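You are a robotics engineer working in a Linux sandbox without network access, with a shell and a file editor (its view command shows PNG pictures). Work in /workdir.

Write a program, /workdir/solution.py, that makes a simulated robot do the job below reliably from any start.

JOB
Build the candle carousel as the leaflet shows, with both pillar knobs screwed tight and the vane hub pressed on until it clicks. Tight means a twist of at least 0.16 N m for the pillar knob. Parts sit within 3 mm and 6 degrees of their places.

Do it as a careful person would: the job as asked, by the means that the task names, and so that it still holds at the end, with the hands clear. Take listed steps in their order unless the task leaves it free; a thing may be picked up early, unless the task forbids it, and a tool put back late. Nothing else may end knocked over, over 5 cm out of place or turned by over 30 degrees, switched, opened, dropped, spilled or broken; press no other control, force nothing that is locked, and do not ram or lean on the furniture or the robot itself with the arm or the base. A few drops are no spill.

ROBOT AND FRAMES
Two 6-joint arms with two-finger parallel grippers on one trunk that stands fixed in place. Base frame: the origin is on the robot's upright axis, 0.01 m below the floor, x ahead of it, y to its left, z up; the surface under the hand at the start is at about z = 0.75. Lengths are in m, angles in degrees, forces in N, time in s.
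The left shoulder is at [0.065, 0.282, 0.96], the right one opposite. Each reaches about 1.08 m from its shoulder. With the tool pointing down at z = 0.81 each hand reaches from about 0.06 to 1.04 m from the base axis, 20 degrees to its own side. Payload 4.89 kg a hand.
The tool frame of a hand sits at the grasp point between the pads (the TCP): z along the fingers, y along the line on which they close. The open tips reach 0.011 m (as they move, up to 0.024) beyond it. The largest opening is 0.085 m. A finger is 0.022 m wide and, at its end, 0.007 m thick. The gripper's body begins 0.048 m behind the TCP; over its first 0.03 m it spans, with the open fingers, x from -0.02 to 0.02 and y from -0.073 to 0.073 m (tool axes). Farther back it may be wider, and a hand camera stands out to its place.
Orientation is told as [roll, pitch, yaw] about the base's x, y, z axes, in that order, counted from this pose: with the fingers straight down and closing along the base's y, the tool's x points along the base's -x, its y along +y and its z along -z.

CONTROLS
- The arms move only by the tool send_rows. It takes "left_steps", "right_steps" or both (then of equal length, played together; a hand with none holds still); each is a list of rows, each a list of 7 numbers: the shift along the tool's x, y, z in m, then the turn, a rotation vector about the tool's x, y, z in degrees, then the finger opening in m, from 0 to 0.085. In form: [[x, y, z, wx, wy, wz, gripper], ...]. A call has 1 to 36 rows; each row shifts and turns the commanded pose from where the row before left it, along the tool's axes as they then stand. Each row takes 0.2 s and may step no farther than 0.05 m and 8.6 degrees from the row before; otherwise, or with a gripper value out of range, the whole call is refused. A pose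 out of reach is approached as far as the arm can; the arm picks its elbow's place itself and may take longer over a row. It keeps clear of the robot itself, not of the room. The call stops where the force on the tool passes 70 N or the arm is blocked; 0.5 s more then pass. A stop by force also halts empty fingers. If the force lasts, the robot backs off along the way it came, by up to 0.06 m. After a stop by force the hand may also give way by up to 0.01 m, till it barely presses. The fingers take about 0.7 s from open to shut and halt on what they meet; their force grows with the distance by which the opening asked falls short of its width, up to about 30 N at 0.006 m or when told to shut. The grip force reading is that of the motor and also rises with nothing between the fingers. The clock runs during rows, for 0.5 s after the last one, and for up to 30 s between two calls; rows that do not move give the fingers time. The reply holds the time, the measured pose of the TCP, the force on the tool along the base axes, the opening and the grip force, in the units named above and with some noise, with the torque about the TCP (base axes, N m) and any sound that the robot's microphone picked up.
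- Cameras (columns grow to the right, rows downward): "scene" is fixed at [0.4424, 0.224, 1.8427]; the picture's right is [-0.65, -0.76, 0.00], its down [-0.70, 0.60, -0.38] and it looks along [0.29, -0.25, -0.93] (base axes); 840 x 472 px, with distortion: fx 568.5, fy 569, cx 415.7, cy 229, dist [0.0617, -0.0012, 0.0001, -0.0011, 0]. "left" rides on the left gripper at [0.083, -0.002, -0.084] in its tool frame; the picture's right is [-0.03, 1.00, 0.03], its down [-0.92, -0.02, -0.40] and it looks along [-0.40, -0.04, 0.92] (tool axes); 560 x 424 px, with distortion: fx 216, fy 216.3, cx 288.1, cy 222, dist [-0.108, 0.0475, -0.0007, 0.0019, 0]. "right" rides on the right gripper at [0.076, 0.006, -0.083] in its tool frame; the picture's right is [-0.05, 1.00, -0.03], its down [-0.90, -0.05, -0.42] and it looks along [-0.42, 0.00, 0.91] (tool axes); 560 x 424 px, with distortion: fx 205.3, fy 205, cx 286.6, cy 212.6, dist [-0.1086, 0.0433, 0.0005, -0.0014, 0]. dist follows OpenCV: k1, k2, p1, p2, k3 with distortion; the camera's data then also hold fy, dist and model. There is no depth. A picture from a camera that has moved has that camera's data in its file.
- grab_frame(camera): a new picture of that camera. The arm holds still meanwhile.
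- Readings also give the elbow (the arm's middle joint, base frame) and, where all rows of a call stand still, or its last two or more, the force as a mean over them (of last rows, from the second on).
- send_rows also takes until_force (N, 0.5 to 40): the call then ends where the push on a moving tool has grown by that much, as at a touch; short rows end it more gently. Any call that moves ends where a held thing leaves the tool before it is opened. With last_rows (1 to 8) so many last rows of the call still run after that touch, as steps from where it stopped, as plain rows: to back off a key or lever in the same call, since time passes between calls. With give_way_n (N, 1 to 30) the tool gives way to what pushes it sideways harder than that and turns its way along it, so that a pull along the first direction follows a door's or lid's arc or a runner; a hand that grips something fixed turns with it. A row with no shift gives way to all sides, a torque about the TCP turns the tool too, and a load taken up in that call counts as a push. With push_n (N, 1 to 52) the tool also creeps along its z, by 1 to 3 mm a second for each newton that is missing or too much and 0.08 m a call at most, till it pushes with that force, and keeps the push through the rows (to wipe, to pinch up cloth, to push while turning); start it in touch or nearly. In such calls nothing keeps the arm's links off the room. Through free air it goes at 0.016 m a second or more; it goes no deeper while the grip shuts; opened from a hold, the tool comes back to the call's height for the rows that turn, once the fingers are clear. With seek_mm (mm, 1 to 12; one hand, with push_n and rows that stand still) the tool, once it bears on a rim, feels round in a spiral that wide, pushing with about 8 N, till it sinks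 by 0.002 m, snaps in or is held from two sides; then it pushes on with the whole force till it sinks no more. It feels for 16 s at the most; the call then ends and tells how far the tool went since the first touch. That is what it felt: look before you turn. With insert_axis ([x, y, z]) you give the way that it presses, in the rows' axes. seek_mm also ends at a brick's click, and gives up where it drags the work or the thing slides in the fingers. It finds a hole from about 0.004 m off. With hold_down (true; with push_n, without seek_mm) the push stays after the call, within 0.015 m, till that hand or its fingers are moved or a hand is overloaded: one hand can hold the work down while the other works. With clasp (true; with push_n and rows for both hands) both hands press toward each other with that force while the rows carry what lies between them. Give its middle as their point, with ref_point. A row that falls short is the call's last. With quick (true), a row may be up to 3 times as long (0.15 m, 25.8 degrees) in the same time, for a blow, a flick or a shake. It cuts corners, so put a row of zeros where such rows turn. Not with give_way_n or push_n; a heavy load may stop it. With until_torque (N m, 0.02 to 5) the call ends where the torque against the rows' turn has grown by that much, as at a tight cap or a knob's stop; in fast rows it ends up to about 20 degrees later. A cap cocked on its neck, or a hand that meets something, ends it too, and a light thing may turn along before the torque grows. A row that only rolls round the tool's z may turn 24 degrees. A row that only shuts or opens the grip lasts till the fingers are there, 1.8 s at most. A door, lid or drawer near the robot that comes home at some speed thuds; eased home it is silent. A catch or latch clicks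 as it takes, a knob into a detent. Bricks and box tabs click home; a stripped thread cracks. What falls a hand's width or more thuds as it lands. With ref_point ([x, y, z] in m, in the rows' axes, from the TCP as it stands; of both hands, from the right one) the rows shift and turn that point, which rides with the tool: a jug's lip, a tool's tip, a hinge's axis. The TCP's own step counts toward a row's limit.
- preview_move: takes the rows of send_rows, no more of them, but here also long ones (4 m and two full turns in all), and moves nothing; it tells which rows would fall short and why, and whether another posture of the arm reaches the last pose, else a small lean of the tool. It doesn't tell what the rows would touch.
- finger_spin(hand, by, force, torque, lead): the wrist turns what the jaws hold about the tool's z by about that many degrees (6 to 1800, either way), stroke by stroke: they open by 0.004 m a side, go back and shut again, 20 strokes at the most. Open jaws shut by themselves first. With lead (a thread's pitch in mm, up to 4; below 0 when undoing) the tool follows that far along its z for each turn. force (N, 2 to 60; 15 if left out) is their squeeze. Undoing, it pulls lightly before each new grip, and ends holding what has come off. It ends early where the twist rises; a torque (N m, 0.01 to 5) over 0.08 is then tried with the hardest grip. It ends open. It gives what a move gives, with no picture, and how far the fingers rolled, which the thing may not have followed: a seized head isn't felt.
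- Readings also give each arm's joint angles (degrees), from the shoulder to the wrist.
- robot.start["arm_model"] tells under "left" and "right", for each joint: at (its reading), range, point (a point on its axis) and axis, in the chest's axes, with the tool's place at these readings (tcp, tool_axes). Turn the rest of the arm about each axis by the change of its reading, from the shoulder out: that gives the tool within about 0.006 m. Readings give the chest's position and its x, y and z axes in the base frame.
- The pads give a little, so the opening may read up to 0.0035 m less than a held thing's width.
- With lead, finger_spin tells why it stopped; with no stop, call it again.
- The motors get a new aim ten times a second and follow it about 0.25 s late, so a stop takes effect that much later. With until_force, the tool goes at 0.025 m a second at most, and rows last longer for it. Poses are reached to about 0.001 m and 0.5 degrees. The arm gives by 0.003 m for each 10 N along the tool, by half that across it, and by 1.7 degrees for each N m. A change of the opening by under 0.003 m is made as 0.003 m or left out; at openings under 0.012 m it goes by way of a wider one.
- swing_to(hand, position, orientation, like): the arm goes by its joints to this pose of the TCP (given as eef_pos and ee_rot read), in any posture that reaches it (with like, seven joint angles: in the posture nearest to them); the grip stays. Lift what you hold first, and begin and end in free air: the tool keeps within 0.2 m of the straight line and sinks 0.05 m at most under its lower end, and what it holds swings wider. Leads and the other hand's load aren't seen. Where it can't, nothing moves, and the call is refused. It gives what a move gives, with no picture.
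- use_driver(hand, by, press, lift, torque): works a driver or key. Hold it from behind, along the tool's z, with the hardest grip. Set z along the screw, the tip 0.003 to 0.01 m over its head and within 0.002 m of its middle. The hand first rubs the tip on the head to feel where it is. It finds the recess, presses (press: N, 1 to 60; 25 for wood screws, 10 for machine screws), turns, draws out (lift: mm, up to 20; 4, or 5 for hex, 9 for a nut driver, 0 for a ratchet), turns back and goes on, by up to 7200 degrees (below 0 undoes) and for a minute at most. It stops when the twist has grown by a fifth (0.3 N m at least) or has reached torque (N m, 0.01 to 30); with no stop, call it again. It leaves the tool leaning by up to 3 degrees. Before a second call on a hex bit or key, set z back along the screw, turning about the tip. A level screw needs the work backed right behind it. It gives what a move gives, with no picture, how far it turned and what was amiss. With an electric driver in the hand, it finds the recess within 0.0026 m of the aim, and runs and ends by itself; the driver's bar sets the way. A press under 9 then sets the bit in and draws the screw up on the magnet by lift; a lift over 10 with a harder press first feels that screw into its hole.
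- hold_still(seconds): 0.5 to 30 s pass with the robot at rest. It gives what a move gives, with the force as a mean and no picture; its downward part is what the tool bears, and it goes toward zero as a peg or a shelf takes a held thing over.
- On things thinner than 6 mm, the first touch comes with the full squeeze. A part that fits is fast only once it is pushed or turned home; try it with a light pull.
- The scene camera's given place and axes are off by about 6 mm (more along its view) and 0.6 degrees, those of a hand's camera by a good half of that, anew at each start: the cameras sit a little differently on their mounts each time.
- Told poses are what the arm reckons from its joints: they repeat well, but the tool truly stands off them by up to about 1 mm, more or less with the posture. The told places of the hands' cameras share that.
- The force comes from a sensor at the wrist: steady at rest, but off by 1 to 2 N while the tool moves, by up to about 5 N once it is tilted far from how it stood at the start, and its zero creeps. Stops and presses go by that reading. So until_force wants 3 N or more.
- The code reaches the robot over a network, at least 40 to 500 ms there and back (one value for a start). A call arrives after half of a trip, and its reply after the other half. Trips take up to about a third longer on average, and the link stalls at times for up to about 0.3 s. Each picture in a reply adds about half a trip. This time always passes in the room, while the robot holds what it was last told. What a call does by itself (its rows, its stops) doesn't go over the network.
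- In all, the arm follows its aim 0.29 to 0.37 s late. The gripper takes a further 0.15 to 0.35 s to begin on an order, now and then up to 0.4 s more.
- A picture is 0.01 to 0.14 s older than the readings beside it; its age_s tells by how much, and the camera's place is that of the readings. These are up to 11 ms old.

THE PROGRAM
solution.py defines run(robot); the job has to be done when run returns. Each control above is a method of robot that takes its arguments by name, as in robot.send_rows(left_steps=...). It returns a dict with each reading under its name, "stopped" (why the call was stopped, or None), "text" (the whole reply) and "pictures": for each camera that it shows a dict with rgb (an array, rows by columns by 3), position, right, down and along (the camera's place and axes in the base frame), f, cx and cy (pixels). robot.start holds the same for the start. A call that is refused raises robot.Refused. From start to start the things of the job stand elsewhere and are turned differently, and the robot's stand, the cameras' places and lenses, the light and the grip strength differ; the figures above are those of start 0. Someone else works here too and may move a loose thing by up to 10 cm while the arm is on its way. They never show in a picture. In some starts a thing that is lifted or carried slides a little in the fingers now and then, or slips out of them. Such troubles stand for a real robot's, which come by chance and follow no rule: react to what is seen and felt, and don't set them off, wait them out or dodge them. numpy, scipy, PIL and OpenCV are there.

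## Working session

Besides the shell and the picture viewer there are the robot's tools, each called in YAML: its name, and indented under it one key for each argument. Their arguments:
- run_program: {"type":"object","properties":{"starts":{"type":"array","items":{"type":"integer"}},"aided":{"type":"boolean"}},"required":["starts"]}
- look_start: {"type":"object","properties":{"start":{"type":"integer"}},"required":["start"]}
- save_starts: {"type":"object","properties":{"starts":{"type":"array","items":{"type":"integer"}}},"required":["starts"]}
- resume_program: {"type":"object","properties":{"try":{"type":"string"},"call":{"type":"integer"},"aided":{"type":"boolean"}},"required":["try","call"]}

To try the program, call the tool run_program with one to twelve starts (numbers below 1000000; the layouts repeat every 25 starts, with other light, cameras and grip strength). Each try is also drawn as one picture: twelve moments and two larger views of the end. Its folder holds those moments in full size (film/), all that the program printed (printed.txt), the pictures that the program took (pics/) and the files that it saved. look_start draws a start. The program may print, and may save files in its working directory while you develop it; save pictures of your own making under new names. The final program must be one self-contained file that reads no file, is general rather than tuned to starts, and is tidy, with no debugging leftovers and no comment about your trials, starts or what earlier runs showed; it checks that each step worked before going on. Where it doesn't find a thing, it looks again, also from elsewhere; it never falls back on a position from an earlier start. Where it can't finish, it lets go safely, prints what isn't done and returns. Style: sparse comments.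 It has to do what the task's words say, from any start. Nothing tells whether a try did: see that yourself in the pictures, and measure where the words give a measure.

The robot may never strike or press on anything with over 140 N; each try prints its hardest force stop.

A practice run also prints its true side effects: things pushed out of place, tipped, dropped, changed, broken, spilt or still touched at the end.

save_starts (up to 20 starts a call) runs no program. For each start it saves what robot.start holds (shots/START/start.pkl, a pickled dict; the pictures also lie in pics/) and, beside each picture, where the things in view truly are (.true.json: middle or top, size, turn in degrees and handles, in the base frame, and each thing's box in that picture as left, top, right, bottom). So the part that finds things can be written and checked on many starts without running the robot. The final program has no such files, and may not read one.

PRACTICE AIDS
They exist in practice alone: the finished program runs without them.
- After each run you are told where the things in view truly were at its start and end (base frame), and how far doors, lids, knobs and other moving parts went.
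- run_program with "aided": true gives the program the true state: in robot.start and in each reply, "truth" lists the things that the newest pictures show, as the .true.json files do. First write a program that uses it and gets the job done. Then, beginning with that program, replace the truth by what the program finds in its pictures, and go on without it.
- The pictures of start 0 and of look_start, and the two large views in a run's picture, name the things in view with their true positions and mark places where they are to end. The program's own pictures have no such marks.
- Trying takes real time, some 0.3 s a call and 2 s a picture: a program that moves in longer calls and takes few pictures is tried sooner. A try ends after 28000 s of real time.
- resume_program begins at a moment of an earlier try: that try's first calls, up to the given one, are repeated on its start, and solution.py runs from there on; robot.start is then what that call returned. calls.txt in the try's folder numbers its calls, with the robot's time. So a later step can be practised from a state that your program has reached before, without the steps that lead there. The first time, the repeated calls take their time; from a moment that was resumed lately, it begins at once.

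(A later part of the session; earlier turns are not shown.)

```bash
cd /workdir && wc -l src/*.py && cat src/01_geom.py src/02_shapes.py src/03_parts.py
```

```text
   101 src/01_geom.py
   106 src/02_shapes.py
    96 src/03_parts.py
   225 src/04_vision.py
   284 src/05_find.py
   197 src/06_arm.py
   258 src/07_plan.py
   304 src/08_work.py
   466 src/09_build.py
  2037 total
"""Builds the candle carousel with two arms.

The parts are found by fitting their shapes to edges in the hand cameras'
pictures. Each is measured again in the fingers, set in place by touch, and
checked by sight before the next step of the leaflet begins.
"""
import collections
import contextlib
import functools
import heapq
import itertools
import math
import re

import cv2
import numpy as np
from scipy.spatial import ConvexHull, cKDTree
from scipy.spatial.distance import cdist
from scipy.spatial.transform import Rotation

cv2.setNumThreads(1)

MM = 0.001
DEG = math.pi / 180
X, Y, Z = np.eye(3)
norm = np.linalg.norm


class Trouble(Exception):
    """A step did not work."""


class Unfinished(Exception):
    """The job can't be finished."""


# ---------------------------------------------------------------- geometry

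def frame(place=(0, 0, 0), turn=(0, 0, 0)):
    pose = np.eye(4)
    pose[:3, :3] = cv2.Rodrigues(np.asarray(turn, float))[0]
    pose[:3, 3] = place
    return pose


def inverse(pose):
    back = np.eye(4)
    back[:3, :3] = pose[:3, :3].T
    back[:3, 3] = -pose[:3, 3] @ pose[:3, :3]
    return back


def apply(pose, points):
    return np.asarray(points, float) @ pose[:3, :3].T + pose[:3, 3]


def shifted(pose, by):
    moved = pose.copy()
    moved[:3, 3] += by
    return moved


def turned(pose, turn, about):
    return frame(about, turn) @ frame(-np.asarray(about)) @ pose


def turn_of(pose):
    return Rotation.from_matrix(pose[:3, :3]).as_rotvec()


def unit(v):
    return v / (norm(v, axis=-1, keepdims=True) + 1e-12)


def swing(a, b):
    """The shortest turn that takes direction a to direction b."""
    axis = np.cross(a, b)
    return unit(axis) * math.atan2(norm(axis), a @ b)


def heading(v):
    return math.atan2(v[1], v[0])


def polar(radius, angle, z=0.0):
    return np.array([radius * math.cos(angle), radius * math.sin(angle), z])


def wrap(angle, period=2 * math.pi):
    return (angle + period / 2) % period - period / 2


def lean(pose):
    return math.acos(np.clip(pose[2, 2], -1, 1))


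def spread(a, b, spacing):
    count = max(1, round(norm(b - a) / spacing))
    return a + np.outer((np.arange(count) + 0.5) / count, b - a)


# ------------------------------------------------------------------ shapes
# Shapes are written in millimetres.

def ring(radius, z, at=(0, 0, 0), sides=24):
    return np.array([polar(radius, 2 * math.pi * k / sides, z) for k in range(sides)]) + at


def lathe(*profile, at=(0, 0, 0), sides=24):
    return np.vstack([ring(r, z, at, sides) for r, z in profile])


def block(xs, ys, zs):
    return np.array(list(itertools.product(xs, ys, zs)), float)


def square(half, at, angle=0.0):
    return apply(frame(at, Z * (angle + 45 * DEG)), ring(half * math.sqrt(2), 0, sides=4))


def thin(points, spacing):
    return np.unique(np.floor(points / spacing), axis=0, return_index=True)[1]


class Shape:
    """Convex pieces, each with a colour; the outlines of holes in their tops; and low walls on them."""

    def __init__(self, pieces, holes=(), walls=(), spacing=1.5 * MM):
        self.pieces, self.painted, edges, skin = [], [], [], []
        random = np.random.default_rng(0)
        for colour, corners in pieces:
            hull = ConvexHull(corners * MM)
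            points, normals = hull.points, hull.equations[:, :3]
            middle = (points.min(0) + points.max(0)) / 2
            planes = np.unique(hull.equations.round(6), axis=0)
            self.pieces.append((planes, middle, norm(points - middle, axis=1).max()))
            self.painted.append((colour, points))
            for i, k in itertools.product(range(len(normals)), range(3)):
                j = hull.neighbors[i, k]
                if i < j and normals[i] @ normals[j] < 0.9999:
                    a, b = points[np.delete(hull.simplices[i], k)]
                    sharp = normals[i] @ normals[j] < 0.5
                    edges += [[*p, *unit(b - a), *normals[i], *normals[j], sharp]
                              for p in spread(a, b, spacing)]
            triangles = points[hull.simplices]
            areas = norm(np.cross(triangles[:, 1] - triangles[:, 0], triangles[:, 2] - triangles[:, 0]), axis=1)
            chosen = random.choice(len(areas), round(hull.area / spacing ** 2), p=areas / areas.sum())
            dots = (triangles[chosen] * random.dirichlet((1, 1, 1), len(chosen))[..., None]).sum(1)
            skin.append(np.column_stack([dots, normals[chosen], np.full(len(chosen), colour)]))
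        for outline in holes:
            for a, b in zip(outline * MM, np.roll(outline, 1, 0) * MM):
                edges += [[*p, *unit(b - a), *Z, *Z, 1] for p in spread(a, b, spacing * 0.7)]
        for outline, height in walls:
            for a, b in zip(outline * MM, np.roll(outline, -1, 0) * MM):
                face = np.cross(unit(b - a), Z)
                edges += [[*p + Z * z, *unit(b - a), *shown, *shown, 1]
                          for p in spread(a, b, spacing) for z, shown in ((0, face), (height * MM, -face))]
        edges = np.array(edges)
        seams = cKDTree(edges[:, :3]).query(edges[:, :3], 2)[0][:, 1] < 1e-7
        edges = edges[~seams]
        self.points, self.tangents = edges[:, 0:3], edges[:, 3:6]
        self.faces, self.sharp = (edges[:, 6:9], edges[:, 9:12]), edges[:, 12] > 0
        self.middle = (self.points.min(0) + self.points.max(0)) / 2
        self.radius = norm(self.points - self.middle, axis=1).max()
        skin = random.permutation(np.vstack(skin))
        skin = skin[thin(skin[:, :3], 3 * MM)]
        skin = random.permutation(skin[~self.contains(skin[:, :3] + 0.2 * MM * skin[:, 3:6])])
        self.skin, self.normals, self.colours = skin[:, :3], skin[:, 3:6], skin[:, 6].astype(int)
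        cloud = np.vstack([self.points[self.sharp], self.skin])
        self.cloud = cloud[thin(cloud, min(8 * MM, 3 * MM + self.radius / 40))]

    def contains(self, points, margin=0.0):
        inside = np.zeros(len(points), bool)
        for planes, middle, radius in self.pieces:
            near = np.flatnonzero(norm(points - middle, axis=1) < radius + margin)
            inside[near] |= (points[near] @ planes[:, :3].T + planes[:, 3] < margin).all(1)
        return inside

    def lit(self, pose):
        """Indices of coloured skin points, mostly of those that face the light above."""
        upward = self.normals @ pose[2, :3] + 0.05 > (np.arange(len(self.skin)) * 0.618034) % 1
        chosen = np.flatnonzero(upward & (self.colours <= BROWN))[:400]
        return chosen[~self.hides(pose[2, :3] * 50, self.skin[chosen] + 2 * MM * self.normals[chosen], 0)]

    def outline(self, eye, spacing):
        """Indices of the edge points that show from the eye."""
        view = eye - self.points
        a, b = ((face * view).sum(1) > 0 for face in self.faces)
        chosen = np.flatnonzero((a != b) | (a & self.sharp))
        if spacing > 1.5 * MM:
            chosen = chosen[(chosen * 0.618034) % 1 < 1.5 * MM / spacing]
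        return chosen[~self.hides(eye, self.points[chosen], -0.15 * MM)]

    def hides(self, eye, points, margin):
        hidden = np.zeros(len(points), bool)
        rays = unit(points - eye)
        for planes, middle, radius in self.pieces:
            to = middle - eye
            near = np.flatnonzero(~hidden & (to @ to - (rays @ to) ** 2 < (radius + 2 * margin) ** 2))
            if len(near):
                start = planes[:, :3] @ eye + planes[:, 3] - margin
                end = points[near] @ planes[:, :3].T + planes[:, 3] - margin
                cut = start / (start - end + 1e-15)
                enters = np.where(start > 0, np.where(end < 0, cut, 2), 0).max(1)
                leaves = np.where((start <= 0) & (end > 0), cut, 1).min(1)
                hidden[near] = enters < leaves
        return hidden


WOOD, WHITE, RED, GREEN, BROWN, BLACK, BRASS, STEEL = range(8)
CUPS = [polar(75, (45 + 90 * k) * DEG, 22) for k in range(4)]
RODS = [polar(74, 180 * k * DEG) for k in range(2)]
PEGS = [polar(27, 120 * k * DEG, 29) for k in range(3)]
BLADE = np.vstack([block([x], (-half, half), (-0.4, 0.4))
                   for x, half in ((34, 7.2), (86.6, 21.1), (91.4, 18.8), (97.7, 4.5))])
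PILLAR_END = [(11.8, 0), (11.8, 7.3), (8.8, 10.6)], [(8.8, 10.6), (10.9, 14), (9, 18)]
SHAPES = {
    "base": Shape(
        [(WOOD, lathe((105, 17), (105, 19.5), (103.2, 22), sides=72)), (BRASS, lathe((9, 22), (9, 40)))]
        + [(BRASS, lathe((3, 22), (3, 154.5), (2, 156), at=rod, sides=12)) for rod in RODS],
        [ring(4, 40)], [(wall, 5.5) for cup in CUPS for wall in (ring(23.1, 0, cup), ring(19.9, 0, cup)[::-1])]),
    "tealight": Shape([(WHITE, lathe((19, 0), (19, 16), sides=36))]),
    "turntable": Shape(
        [(WHITE, lathe((42, 23), (42, 29), sides=48)), (RED, lathe((6.4, 29), (6.9, 80), (6.6, 104))),
         (STEEL, lathe((2.8, 104), (2.8, 152), (1, 158), sides=12)),
         (BRASS, lathe((1.5, 0), (3, 3), (3, 23), sides=12))]
        + [(BRASS, lathe((2.3, 0), (2.3, 8), (1.5, 10.3), at=peg, sides=12)) for peg in PEGS]),
    "tree": Shape(
        [(BROWN, lathe((10.3, 0), (10.3, 17))), (GREEN, lathe((12.4, 17), (6.9, 30.7))),
         (GREEN, lathe((10.4, 30.7), (4.7, 44))), (GREEN, lathe((7.4, 44), (0.5, 60)))]),
    "snowman": Shape(
        [(BROWN, lathe((10.3, 0), (10.3, 17))),
         (WHITE, lathe((9.3, 17), (11.3, 20), (12.1, 25), (10.3, 31), (4.8, 37))),
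         (WHITE, lathe((5, 37), (8.6, 40.5), (9, 45), (6.8, 49.5), (5, 50.2))),
         (BLACK, lathe((8.9, 50.2), (8.9, 51.7))), (BLACK, lathe((5.4, 51.7), (5.4, 60)))]),
    "pillar": Shape(
        [(BROWN, lathe(*[(r, abs(end - z)) for r, z in profile])) for end in (0, 112) for profile in PILLAR_END]
        + [(BROWN, lathe((9, 18), (9.7, 56), (9, 94)))], [ring(4.4, 112, sides=12)]),
    "crossbar": Shape(
        [(WOOD, block((-88.2, 88.2), (-12.2, 12.2), (0, 12)))],
        [ring(3.3, 12, at, 12) for at in RODS + [(0, 0, 0)]]),
    "knob": Shape([(RED, lathe((8.8, 0), (12.6, 5.5), (12.7, 11), (11.5, 16), (8.6, 19.5), (3.5, 22)))]),
    "hub": Shape(
        [(RED, lathe((29.2, 0), (29.2, 14.7), sides=36)), (BRASS, lathe((7, 14.7), (7, 32.7), (3, 39)))],
        [square(3.95, polar(20, 60 * k * DEG, 14.7), 60 * k * DEG) for k in range(6)]),
    "vane": Shape(
        [(WOOD, block((-5.2, 34), (-5.9, 5.9), (0, 11.8))),
         (WOOD, np.vstack([square(half, Z * z) for half, z in ((3.9, 0), (3.9, -9.3), (2.7, -11.3))])),
         (WOOD, apply(frame(Z * 6, X * 32 * DEG), BLADE))]),
    "rack": Shape([(WOOD, block((-24, 24), (-100, 100), (0, 20)))],
                  [square(4.1, (-10, y, 20)) for y in (-72, 0, 72)]),
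    "stand": Shape([(WOOD, block((-44.4, 44.4), (-99.2, 99.2), (0, 11.5)))]),
    "leaflet": Shape([(WHITE, apply(frame(turn=Y * 30 * DEG), block((0, 1), (-210, 210), (1, 297))))],
                     spacing=4 * MM),
}
STAND_PEGS = block([0], (-78, -50, -29, 29, 50, 78), (20, 27, 34)) * MM
SHAPES["stand"].cloud = np.vstack([SHAPES["stand"].cloud, STAND_PEGS])


def tip_reach(opening):
    return math.sqrt(0.0575 ** 2 - (opening / 2 - 0.0057) ** 2) - 0.0337


def hand_boxes(opening, lens):
    """The hand as boxes (pose, half size) in its tool frame; the fingertips come first."""
    tip, half = tip_reach(opening), opening / 2

    def link(a, b, width, thickness):
        a, b = np.array(a, float), np.array(b, float)
        return frame((a + b) / 2, swing(Z, unit(b - a))), np.array([width, thickness, norm(b - a)]) / 2

    boxes = [link((0, s * (half + 0.0037), tip - 0.0375), (0, s * (half + 0.0037), tip), 0.022, 0.0074)
             for s in (1, -1)]
    for s in (1, -1):
        knuckle = (0, s * 0.062, -0.070 - 0.24 * opening)
        boxes += [link((0, s * (half + 0.010), tip - 0.048), (0, s * (half + 0.010), tip - 0.006), 0.017, 0.007),
                  link((0, s * (half + 0.018), tip - 0.060), (0, s * (half + 0.018), tip - 0.039), 0.028, 0.036),
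                  link((0, s * 0.0132, -0.078), (0, s * (half + 0.0085), tip - 0.039), 0.039, 0.014),
                  link(knuckle, (0, s * (half + 0.028), tip - 0.046), 0.028, 0.014)]
    camera = lens @ frame((0, 0, -0.012))
    return boxes + [link((0, 0, -0.110), (0, 0, -0.049), 0.040, 0.086),
                    link((-0.047, 0, -0.126), (-0.047, 0, -0.082), 0.024, 0.038),
                    link((0.036, 0, -0.126), camera[:3, 3], 0.012, 0.024),
                    (camera, np.array([0.015, 0.018, 0.014]))]


class Hand:
    """The hand at one opening."""

    def __init__(self, opening, lens):
        boxes = hand_boxes(opening, lens)
        self.axes = np.hstack([pose[:3, :3] for pose, _ in boxes])
        self.middles = np.hstack([pose[:3, 3] @ pose[:3, :3] for pose, _ in boxes])
        self.halves = np.hstack([half for _, half in boxes])
        self.corners = np.array([apply(pose, block(*zip(-half, half))) for pose, half in boxes])

    def shape(self):
        return Shape([(BLACK, corners / MM) for corners in self.corners[:12]], spacing=1.0)

    def gaps(self, points):
        outside = abs(self.axes.T @ points.T - self.middles[:, None]) - self.halves[:, None]
        return outside.reshape(len(self.corners), 3, len(points)).max(1).min(1, initial=0.025)
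```

```bash
cd /workdir && cat src/04_vision.py
```

```text
# ------------------------------------------------------------------ vision

class Thing:
    """A part. Its pose rides with its parent: the hand or the part that bears it."""

    def __init__(self, kind, pose):
        self.kind, self.shape = kind, SHAPES[kind]
        self.parent, self.local = None, pose
        self.rating, self.lost, self.alarms, self.fumbles, self.strayed = 0.0, False, 0, 0, np.zeros(3)
        self.sunk = {"turntable": 30, "pillar": 32, "base": 5, "rack": 2}.get(kind, 18) * MM

    @property
    def pose(self):
        return self.parent.pose @ self.local if self.parent else self.local

    @pose.setter
    def pose(self, pose):
        self.local = inverse(self.parent.pose) @ pose if self.parent else pose

    def attach(self, parent):
        pose = self.pose
        self.parent = parent
        self.pose = pose

    def rides(self, other):
        return isinstance(self.parent, Thing) and (self.parent is other or self.parent.rides(other))

    @property
    def place(self):
        return self.pose[:3, 3]

    @property
    def middle(self):
        return apply(self.pose, self.shape.middle)


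class View:
    """A picture with its camera. `mount.fix` corrects the camera's told pose."""

    MIX = np.float32([[0.30, 0.55, 0.15], [0.9, -0.9, 0.0], [0.3, 0.3, -0.6]])

    def __init__(self, picture, mount, blockers=(), balls=np.zeros((0, 4))):
        self.rgb, self.mount, self.blockers, self.balls = picture["rgb"], mount, list(blockers), balls
        self.told = frame(picture["position"])
        self.told[:3, :3] = np.column_stack([picture[k] for k in ("right", "down", "along")])
        self.focal = np.array([picture["f"], picture.get("fy", picture["f"])])
        self.centre = np.array([picture["cx"], picture["cy"]])
        self.dist = np.array(picture.get("dist", np.zeros(5)), float)
        self.size = np.array(self.rgb.shape[1::-1])
        self.image = cv2.GaussianBlur(np.float32(self.rgb) @ self.MIX.T, (0, 0), 0.5)

    @property
    def pose(self):
        return self.told @ self.mount.fix

    @property
    def eye(self):
        return self.pose[:3, 3]

    def project(self, points):
        q = apply(inverse(self.pose), points)
        depth = np.maximum(q[..., 2], 1e-3)
        x, y = q[..., 0] / depth, q[..., 1] / depth
        k1, k2, p1, p2, k3 = self.dist
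        rr = np.minimum(x * x + y * y, 5.0)
        scale = 1 + rr * (k1 + rr * (k2 + rr * k3))
        return np.stack([x * scale + 2 * p1 * x * y + p2 * (rr + 2 * x * x),
                         y * scale + 2 * p2 * x * y + p1 * (rr + 2 * y * y)], -1) * self.focal + self.centre

    def rays(self, pixels):
        flat = (np.reshape(pixels, (-1, 1, 2)) - self.centre) / self.focal
        flat = cv2.undistortPointsIter(flat, np.eye(3), self.dist, None, None, (3, 30, 1e-7))[:, 0]
        return unit(np.column_stack([flat, np.ones(len(flat))]) @ self.pose[:3, :3].T)

    def at_height(self, pixels, z):
        rays = self.rays(pixels)
        return self.eye + rays * ((z - self.eye[2]) / np.minimum(rays[:, 2:], -1e-3))

    def contains(self, pixels, border=6):
        return ((pixels > border) & (pixels < self.size - border)).all(-1)

    def unblocked(self, points, others=()):
        solids = self.blockers + [(t.shape, t.pose) for t in others]
        return self.contains(self.project(points)) & in_sight(self.eye, points, solids, self.balls)

    def open_field(self):
        grid = np.stack(np.meshgrid(*(np.arange(3.5, n, 8) for n in self.size)), -1)
        free = self.unblocked(self.eye + 0.3 * self.rays(grid)).reshape(grid.shape[:2])
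        return cv2.resize(cv2.erode(np.float32(free), None), tuple(self.size))

    def colours(self, pixels=None):
        """How much these pixels, or all, look like wood, white, red, green and brown."""
        rgb = cv2.blur(self.rgb, (3, 3)) if pixels is None else sample(self.rgb, pixels[None])
        r, g, b = cv2.split((np.float32(rgb) + 2) / np.float32(self.mount.white))
        table = np.float32(self.mount.table / self.mount.white)
        red, yellow = np.log(r / g), np.log(g / b)
        light = ramp(g, table[1] + 0.08, table[1] + 0.20)
        return cv2.merge([
            light * np.maximum(ramp(red + yellow, 0.16, 0.28), 0.8 * np.float32(rgb[..., 0] > 248))
            * ramp(red, 0.40, 0.30),
            light * ramp(red + yellow, 0.30, 0.18),
            ramp(red, 0.55, 0.78) * ramp(r, 0.2, 0.3),
            ramp(red, -0.1, -0.3) * ramp(yellow, 0.0, 0.18),
            ramp(red, 0.22, 0.32) * ramp(red, 0.78, 0.62) * ramp(yellow, 0.1, 0.22) * ramp(r / table[0], 1.0, 1.4)])


def in_sight(eye, points, solids, balls):
    rays, to = unit(points - eye), balls[:, :3] - eye
    along = np.clip(rays @ to.T, 0, norm(points - eye, axis=-1, keepdims=True))
    free = ((to * to).sum(1) - 2 * along * (rays @ to.T) + along ** 2 > balls[:, 3] ** 2).all(-1)
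    for shape, pose in solids:
        to = apply(pose, shape.middle) - eye
        near = free & (to @ to - (rays @ to) ** 2 < (shape.radius + 3 * MM) ** 2)
        if near.any():
            back = inverse(pose)
            free[near] = ~shape.hides(apply(back, eye), apply(back, points[near]), 1.2 * MM)
    return free


def ramp(values, zero, one):
    return np.minimum(np.maximum((values - float(zero)) / float(one - zero), 0), 1)


def sample(image, pixels):
    return cv2.remap(image, np.float32(pixels), None, cv2.INTER_LINEAR, borderMode=cv2.BORDER_REPLICATE)


class Outline:
    """The edge points of a thing that one view should show, and the edges found near them."""

    def __init__(self, thing, view, others):
        self.thing, self.view = thing, view
        eye = apply(inverse(thing.pose), view.eye)
        chosen = thing.shape.outline(eye, 1.5 * norm(eye - thing.shape.middle) / view.focal[0])
        others = [t for t in others if t is not thing]
        chosen = chosen[view.unblocked(apply(thing.pose, thing.shape.points[chosen]), others)]
        self.points, self.tangents = thing.shape.points[chosen], thing.shape.tangents[chosen]

    def pixels(self):
        return self.view.project(apply(self.thing.pose, self.points))

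    def search(self, reach):
        pixels = self.pixels()
        along = unit(self.view.project(apply(self.thing.pose, self.points + 0.1 * MM * self.tangents)) - pixels)
        self.normals = along[:, ::-1] * (1, -1)
        steps = np.arange(-reach - 1, reach + 1.01, 0.5)
        line = pixels[:, None] + steps[:, None] * self.normals[:, None]
        colours = sum(sample(self.view.image, line + side * along[:, None]) for side in (-0.7, 0.7)) / 2
        slope = norm(colours[:, 2:] - colours[:, :-2], axis=2)
        before, here, after, steps = slope[:, :-2], slope[:, 1:-1], slope[:, 2:], steps[2:-2]
        peaks = np.where((here >= before) & (here > after), here, 0)
        best = np.arange(len(pixels)), (peaks * np.exp(-(steps / reach) ** 2)).argmax(1)
        bend = np.minimum(before[best] - 2 * here[best] + after[best], -1e-6)
        offset = steps[best[1]] + np.clip(0.25 * (before[best] - after[best]) / bend, -0.25, 0.25)
        self.found = pixels + offset[:, None] * self.normals
        self.strength = np.clip((peaks[best] - 2.0) / 8.0, 0, 1)
        self.contrast = (colours[:, 3:-1, 0] - colours[:, 1:-3, 0])[best] / 60

    def misses(self):
        return ((self.pixels() - self.found) * self.normals).sum(1)


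def solve(pairs, update, sigmas, others=(), reaches=(6, 4, 3, 2, 2), focus=None):
    """Fits the numbers that `update` applies, near zero by `sigmas`, to the edges of (thing, view) pairs."""
    sigmas = np.asarray(sigmas, float)
    x = np.zeros(len(sigmas))
    update(x)
    for reach in reaches:
        outlines = [o for o in (Outline(t, v, others) for t, v in pairs) if len(o.points) > 3]
        if not outlines:
            break
        for outline in outlines:
            outline.search(reach)

        def misses(at):
            update(at * sigmas)
            return np.concatenate([o.misses() for o in outlines])

        miss = misses(x)
        slopes = np.column_stack([(misses(x + 0.01 * e) - miss) / 0.01 for e in np.eye(len(x))])
        strength = np.concatenate([o.strength for o in outlines])
        if focus is not None:
            points = np.vstack([apply(o.thing.pose, o.points) for o in outlines])
            strength = strength * 2 / (1 + (cdist(points, focus).min(1) / 0.05) ** 2)
        # Bright things look larger than they are, by an amount of each camera's own.
        glare = [np.concatenate([0.4 * o.contrast * (o.view.mount is mount) for o in outlines])
                 for mount in {o.view.mount for o in outlines}]
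        slopes, known = np.column_stack([slopes, *glare]), np.pad(x, (0, len(glare)))
        step = np.zeros(len(known))
        for scale in (1.0, 0.5, 0.3, 0.2, 0.2):
            weighted = slopes.T * (strength / (1 + ((miss + slopes @ step) / (scale * reach)) ** 2))
            step = -np.linalg.solve(weighted @ slopes + np.eye(len(known)), weighted @ miss + known)
        x += step[:len(x)]
        update(x * sigmas)
    return x * sigmas


def refine(thing, views, sigmas, others=(), axes=None, **options):
    """Moves a thing onto its edges: by three shifts along `axes` and three turns about them."""
    axes = frame(thing.middle) if axes is None else axes
    local = inverse(axes) @ thing.pose
    free = np.flatnonzero(sigmas)

    def update(x):
        change = np.zeros(6)
        change[free] = x
        thing.pose = axes @ frame(change[:3], change[3:]) @ local

    solve([(thing, v) for v in views], update, np.array(sigmas)[free], others, **options)
    return agreement(thing, views, others)


def agreement(thing, views, others=()):
    """The share of a thing's visible outline that lies on edges."""
    scores = []
    for view in views:
        outline = Outline(thing, view, others)
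        if len(outline.points) > 3:
            slack = 0.7 + 0.3 * MM * view.focal[0] / norm(view.eye - thing.middle)
            outline.search(2)
            scores += list(outline.strength * np.exp(-(outline.misses() / slack) ** 2))
    return sum(scores) / (len(scores) + 5)
```

```bash
cd /workdir && cat src/05_find.py
```

```text
# ----------------------------------------------------------------- finding

def balance(mount, views, height):
    """Learns how this camera shows white and the table."""
    pixels = np.vstack([v.rgb[::4, ::4].reshape(-1, 3) for v in views]).astype(float)
    pixels = pixels[pixels.max(1) < 250]
    mount.white = pixels[pixels.min(1) >= np.percentile(pixels.min(1), 97)].mean(0)
    spots = block(np.arange(0.68, 0.95, 0.01), np.arange(-0.35, 0.35, 0.01), [height])
    mount.table = np.median(np.vstack([
        sample(v.rgb, v.project(spots)[None])[0, v.unblocked(spots)] for v in views]), 0)


class Chart:
    """The colours that several views agree on, in level layers. Known things count for little."""

    CELL, LAYER = 3 * MM, 5 * MM

    def __init__(self, views, low, high, known=()):
        self.low = np.array(low[:2])
        self.size = np.ceil((np.array(high[:2]) - self.low) / self.CELL / 6).astype(int) * 6
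        self.layers, self.maps = {}, []
        for view in views:
            colours = list(cv2.split(view.colours()))
            for thing in known:
                for colour, corners in thing.shape.painted:
                    corners = apply(thing.pose, corners)
                    if colour <= BROWN and (unit(corners - view.eye) @ view.pose[:3, 2]).min() > 0.2:
                        outline = cv2.convexHull(view.project(corners).round().astype(np.int32))
                        cap = cv2.fillConvexPoly(np.ones_like(colours[0]), outline, 0.35)
                        cv2.polylines(cap, [outline], True, 0.35, 2)
                        for like in (WOOD, WHITE) if colour == WHITE else [colour]:
                            colours[like] = np.minimum(colours[like], cap)
            self.maps.append((view, [c * view.open_field for c in colours] + [view.open_field]))

    def layer(self, z, colour):
        key = round(z / self.LAYER), colour
        if key not in self.layers:
            xs, ys = (a + np.arange(2.5, n, 6) * self.CELL for a, n in zip(self.low, self.size))
            total = np.zeros((2, *self.size), np.float32)
            for view, images in self.maps:
                rows, columns = (np.flatnonzero(abs(a - b) < 0.5) for a, b in zip((xs, ys), view.eye))
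                if len(rows) and len(columns):
                    grid = np.dstack(np.meshgrid(xs[rows], ys[columns], key[0] * self.LAYER, indexing="ij"))
                    pixels, weights = (cv2.resize(np.float32(a), None, fx=6, fy=6)
                                       for a in (view.project(grid), norm(grid - view.eye, axis=2) ** -3))
                    window = total[:, 6 * rows[0]:6 * rows[-1] + 6, 6 * columns[0]:6 * columns[-1] + 6]
                    window[0] += sample(images[colour], pixels) * weights
                    window[1] += sample(images[-1], pixels) * weights
            self.layers[key] = total[0] / (total[1] + 6)
        return self.layers[key]

    def score(self, shape, pose):
        points = apply(pose, shape.skin[:40])
        cells = np.clip((points[:, :2] - self.low) / self.CELL, 0, self.size - 1).round().astype(int)
        return np.mean([self.layer(z, colour)[row, column]
                        for (row, column), z, colour in zip(cells, points[:, 2], shape.colours)])

    def proposals(self, shape, rest, period, count):
        """(score, pose) of the best places and turns for a shape that lies as in the pose `rest`."""
        skin = apply(rest, shape.skin)
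        random = np.random.default_rng(0)
        chosen = shape.lit(rest)
        chosen = chosen[skin[chosen, 2] < skin[:, 2].min() + 0.115]
        skin, colours = skin[chosen], shape.colours[chosen]
        sources = np.arange(1500) % len(skin)
        halo = skin[sources] + unit(random.normal(size=(1500, 3)) * (1, 1, 0)) * 10 * MM
        back = inverse(rest)
        outside = np.flatnonzero(~shape.hides(apply(back, Z * 50), apply(back, halo - Z * 0.3), 4 * MM))[:40]
        probes = [probe for k, j in enumerate(outside) for probe in (
            (skin[k % len(skin)], colours[k % len(skin)], 1), (halo[j], colours[sources[j]], -1))]
        anchor = norm(skin - skin.mean(0), axis=1).argmin()
        cells = np.argwhere(self.layer(skin[anchor, 2], colours[anchor]) > 0.25)
        turns = np.linspace(0, period, max(1, round(period * min(shape.radius, 0.1) / (8 * MM))), endpoint=False)
        which = np.tile(np.arange(len(turns)), len(cells))
        rows, columns = np.repeat(cells, len(turns), 0).T
        scores = np.zeros(len(which), np.float32)
        for k, (point, colour, sign) in enumerate(probes):
            step = complex(*(point - skin[anchor])[:2]) * np.exp(1j * turns) / self.CELL
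            scores += sign * self.layer(point[2], colour)[
                np.clip(rows + step.real.round().astype(int)[which], 0, self.size[0] - 1),
                np.clip(columns + step.imag.round().astype(int)[which], 0, self.size[1] - 1)]
            if k % 8 == 7 and len(scores) > 9000:
                keep = np.argpartition(-scores, len(scores) // 3)[:len(scores) // 3]
                rows, columns, which, scores = rows[keep], columns[keep], which[keep], scores[keep]
        found = []
        while len(found) < count and len(scores) and scores.max() > 0.1 * len(outside):
            best = scores.argmax()
            place = self.low + np.array([rows[best], columns[best]]) * self.CELL
            pose = frame((*place, 0), Z * turns[which[best]]) @ shifted(rest, skin[anchor] * (-1, -1, 0))
            found.append((scores[best] / len(outside), pose))
            close = np.hypot(rows - rows[best], columns - columns[best]) * self.CELL < 8 * MM + shape.radius / 4
            scores[close & (abs(wrap(turns - turns[which[best]])) < 30 * DEG)[which]] = 0
        return found


def best_views(thing, views, count):
    """The nearest views that show a thing, from differing sides."""
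    points = apply(thing.pose, thing.shape.skin[:16])
    worth = np.array([v.unblocked(points).mean() ** 2 / norm(v.eye - thing.middle) ** 2 for v in views])
    sides = unit(np.array([v.eye - thing.middle for v in views]))
    chosen = []
    while len(chosen) < count and worth.max() > 0:
        chosen.append(worth.argmax())
        worth *= np.minimum(1, norm(sides - sides[chosen[-1]], axis=1) / 0.6)
    return [views[k] for k in chosen]


def sweep(thing, views, changes, others=()):
    """Gives a thing that change of pose, in its own axes, with which its edges agree best."""
    poses, scores = [thing.pose @ change for change in changes], []
    for thing.pose in poses:
        scores.append(agreement(thing, views, others))
    thing.pose = poses[np.argmax(scores)]


def spins(period, step):
    return [frame(turn=Z * angle * DEG) for angle in np.arange(-period / 2, period / 2, step)]


def slides(reach):
    return [frame(Y * y * MM) for y in range(-reach, reach + 1, 3)]


def likeness(thing, views, others=()):
    """The share of a thing's visible skin that has its colour."""
    shape, pose, scores = thing.shape, thing.pose, []
    chosen = shape.lit(pose)[:120]
    points, normals = apply(pose, shape.skin[chosen]), shape.normals[chosen] @ pose[:3, :3].T
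    for view in views:
        seen = (normals * unit(view.eye - points)).sum(1) > 0.3
        seen &= view.unblocked(points, [t for t in others if t is not thing])
        if seen.any():
            scores += list(view.colours(view.project(points))[0, seen, shape.colours[chosen][seen]])
    return sum(scores) / (len(scores) + 1)


def rating(thing, views, others=()):
    return agreement(thing, views, others) * min(1, 0.3 + likeness(thing, views, others))


def resting(kind, roll=0, pitch=0):
    pose = frame(turn=Y * pitch * DEG) @ frame(turn=X * roll * DEG)
    return shifted(pose, -Z * apply(pose, SHAPES[kind].points)[:, 2].min())


def freedom(across=0, up=0, tilt=0, turn=0):
    return np.array([across * MM, across * MM, up * MM, tilt * DEG, tilt * DEG, turn * DEG])


KIT = {"base": 1, "leaflet": 1, "turntable": 1, "pillar": 2, "rack": 2, "stand": 1, "crossbar": 1,
       "tealight": 4, "hub": 1, "knob": 2, "tree": 2, "snowman": 1, "vane": 6}
PERIOD = {"leaflet": 360, "stand": 180, "rack": 180, "crossbar": 180, "vane": 360}
SWEEPS = {"base": spins(180, 2.5), "turntable": spins(120, 5), "hub": spins(60, 7.5),
          "leaflet": slides(120), "rack": slides(24), "stand": slides(24)}
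TOPS = {"base": 22 * MM, "stand": 12 * MM, "rack": 20 * MM}
LYING = {"vane": [resting("vane", -35.5, 8.5), resting("vane", -75, -5.5)], "turntable": [resting("turntable", 0, 30)]}
FALLEN = {"vane": [(roll, 0) for roll in range(0, 360, 30)], "tree": [(0, 87), (0, 105)],
          "snowman": [(0, 86), (0, 97)], "pillar": [(0, 90)], "turntable": [(0, 30), (0, 108)],
          "hub": [(0, 90), (0, 137)], "knob": [(0, 90), (0, 180)], "tealight": [(0, 90)], "crossbar": [(90, 0)]}
TALL = "turntable", "pillar"
SURE = {"vane": 0.62, "leaflet": 0.6}
COARSE, FINE = (8, 6, 4, 3, 2, 2), (3, 2, 2)
TABLE = (0.42, -0.9), (1.25, 0.85)


class Scene:
    """The table's height and the things on it."""

    def __init__(self, height=0.745, things=()):
        self.height, self.things = height, list(things)

    def all(self, kind):
        return [t for t in self.things if t.kind == kind]

    def ground(self, place):
        tops = [TOPS[t.kind] for t in self.things if t.kind in TOPS and t.shape.contains(
            apply(inverse(t.pose), [[*place[:2], self.height + TOPS[t.kind] - 2 * MM]]))[0]]
        return self.height + max(tops, default=0)

    def clashes(self, thing, others):
        points = apply(thing.pose, thing.shape.skin[:100] - 0.5 * MM * thing.shape.normals[:100])
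        return any(t.shape.contains(apply(inverse(t.pose), points), 4 * MM * (t.kind == thing.kind)).mean() > 0.25
                   for t in others if norm(t.middle - thing.middle) < t.shape.radius + thing.shape.radius)

    def guesses(self, kind, chart, count, fallen):
        rests = [resting(kind, *angles) for angles in FALLEN.get(kind, [])] if fallen else [np.eye(4)]
        on_top = kind not in TOPS and kind != "leaflet" and (fallen or kind != "vane")
        found = []
        if kind == "vane" and not fallen:
            rests = LYING[kind][:1]
            for rack, y, turn in itertools.product(self.all("rack"), (-72, 0, 72), range(0, 360, 90)):
                pose = rack.pose @ frame(np.array([-10, y, 20.5]) * MM, Z * turn * DEG) @ frame(turn=Y * 3 * DEG)
                found.append((chart.score(SHAPES[kind], pose) - 0.1, Thing(kind, pose)))
        for rest, rise in itertools.product(rests, (0, 12 * MM, 21 * MM) if on_top else [0]):
            period = 360 if fallen else PERIOD.get(kind, 0)
            rest = shifted(rest, Z * (self.height + rise))
            for score, pose in chart.proposals(SHAPES[kind], rest, period * DEG, count):
                thing = Thing(kind, pose)
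                borne = abs(self.ground(thing.middle) - self.height - rise) < 4 * MM
                if kind == "leaflet" and pose[0, 0] < 0.3:
                    continue
                if borne or not on_top or kind in ("vane", *TALL):
                    found.append((score, thing))
        return [thing for _, thing in sorted(found, key=lambda f: -f[0])]

    def judge(self, thing, views, fallen):
        """Fits a guess to the pictures and rates it."""
        views = best_views(thing, views, 4)
        tilt = 20 if fallen else 8 * (thing.kind == "vane")
        turn = 8 * (fallen or thing.kind in PERIOD)
        up = 6 if tilt or thing.kind in TALL else 0.3
        if thing.kind in SWEEPS:
            refine(thing, views, freedom(5, up, tilt, turn), self.things, reaches=(8, 5, 3))
            sweep(thing, views[:3], SWEEPS[thing.kind], self.things)
            turn = 8
        refine(thing, views, freedom(5, up, tilt, turn), self.things, reaches=COARSE)
        if thing.kind in TALL and not fallen:
            rise = TOPS["stand"] * (thing.place[2] > self.height + TOPS["stand"] / 2)
            thing.pose = shifted(thing.pose, Z * (self.height + rise - thing.place[2]))
            refine(thing, views, freedom(3, 0, 0, turn), self.things, reaches=(3, 2))
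        if thing.kind == "rack":
            sweep(thing, views, spins(360, 180))
        if thing.kind == "vane":
            sweep(thing, views, [np.eye(4), frame(Z * 11.8 * MM, X * math.pi)], self.things)
        thing.rating = rating(thing, views, self.things)
        return thing.rating

    def search(self, kind, count, views, region=TABLE, hints=()):
        """Up to `count` things of a kind that are not yet in the scene."""
        rated, found, sure = [], [], []
        for fallen in (False, True):
            chart = Chart(views, *region, self.things + sure)
            poses = [*hints] + [guess.pose for guess in self.guesses(kind, chart, count + 7, fallen)[:24]]
            poses += [shifted(pose, polar(7 * MM, k * math.pi / 2)) for pose in poses[:count + 2] for k in range(4)]
            for thing in (Thing(kind, pose) for pose in poses):
                if not self.clashes(thing, sure) and self.judge(thing, views, fallen) > 0.7 * SURE.get(kind, 0.48):
                    rated.append(thing)
                    found = []
                    for t in sorted(rated, key=lambda t: -t.rating):
                        if len(found) < count and not self.clashes(t, found + self.things):
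                            found.append(t)
                    sure = [t for t in found if t.rating > SURE.get(kind, 0.48)]
                    if len(sure) == count:
                        return sure
        return found

    def calibrate(self, views, reaches, doubt=0.01):
        """Fits the cameras' mounts, the table's height and the places of the level things together."""
        things = [t for t in self.things if t.kind in ("base", "tealight", "rack", "crossbar", "hub")
                  and lean(t.pose) < DEG]
        mounts = list(dict.fromkeys(v.mount for v in views))
        fixes, poses, height = [m.fix for m in mounts], [t.pose for t in things], self.height

        def update(x):
            self.height = height + x[12]
            for mount, fix, change in zip(mounts, fixes, x[:12].reshape(2, 6)):
                mount.fix = fix @ frame(change[:3], change[3:])
            for thing, pose, (dx, dy, turn) in zip(things, poses, x[13:].reshape(-1, 3)):
                thing.pose = shifted(pose @ frame(turn=Z * turn), (dx, dy, x[12]))

        pairs = [(t, v) for t in things for v in views if norm(v.eye - t.middle) < 0.5]
        solve(pairs, update, [*freedom(4, 6, 0.5, 0.5)] * 2 + [doubt] + [0.005, 0.005, 0.03] * len(things),
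              self.things, reaches)

    def survey(self, views):
        for mount in {v.mount for v in views}:
            balance(mount, [v for v in views if v.mount is mount], self.height)
        chart = Chart(views, *TABLE)
        self.things = []
        for kind in ("tealight", "rack", "crossbar"):
            for thing in self.guesses(kind, chart, KIT[kind], False):
                if not self.clashes(thing, self.things):
                    self.things.append(thing)
        self.calibrate(views, (9, 7, 5, 3, 2))
        self.things = []
        self.complete(views)
        self.calibrate(views, (2, 2))

    def complete(self, views):
        for kind, count in KIT.items():
            if len(self.all(kind)) < count:
                self.things += self.search(kind, count - len(self.all(kind)), views)
```

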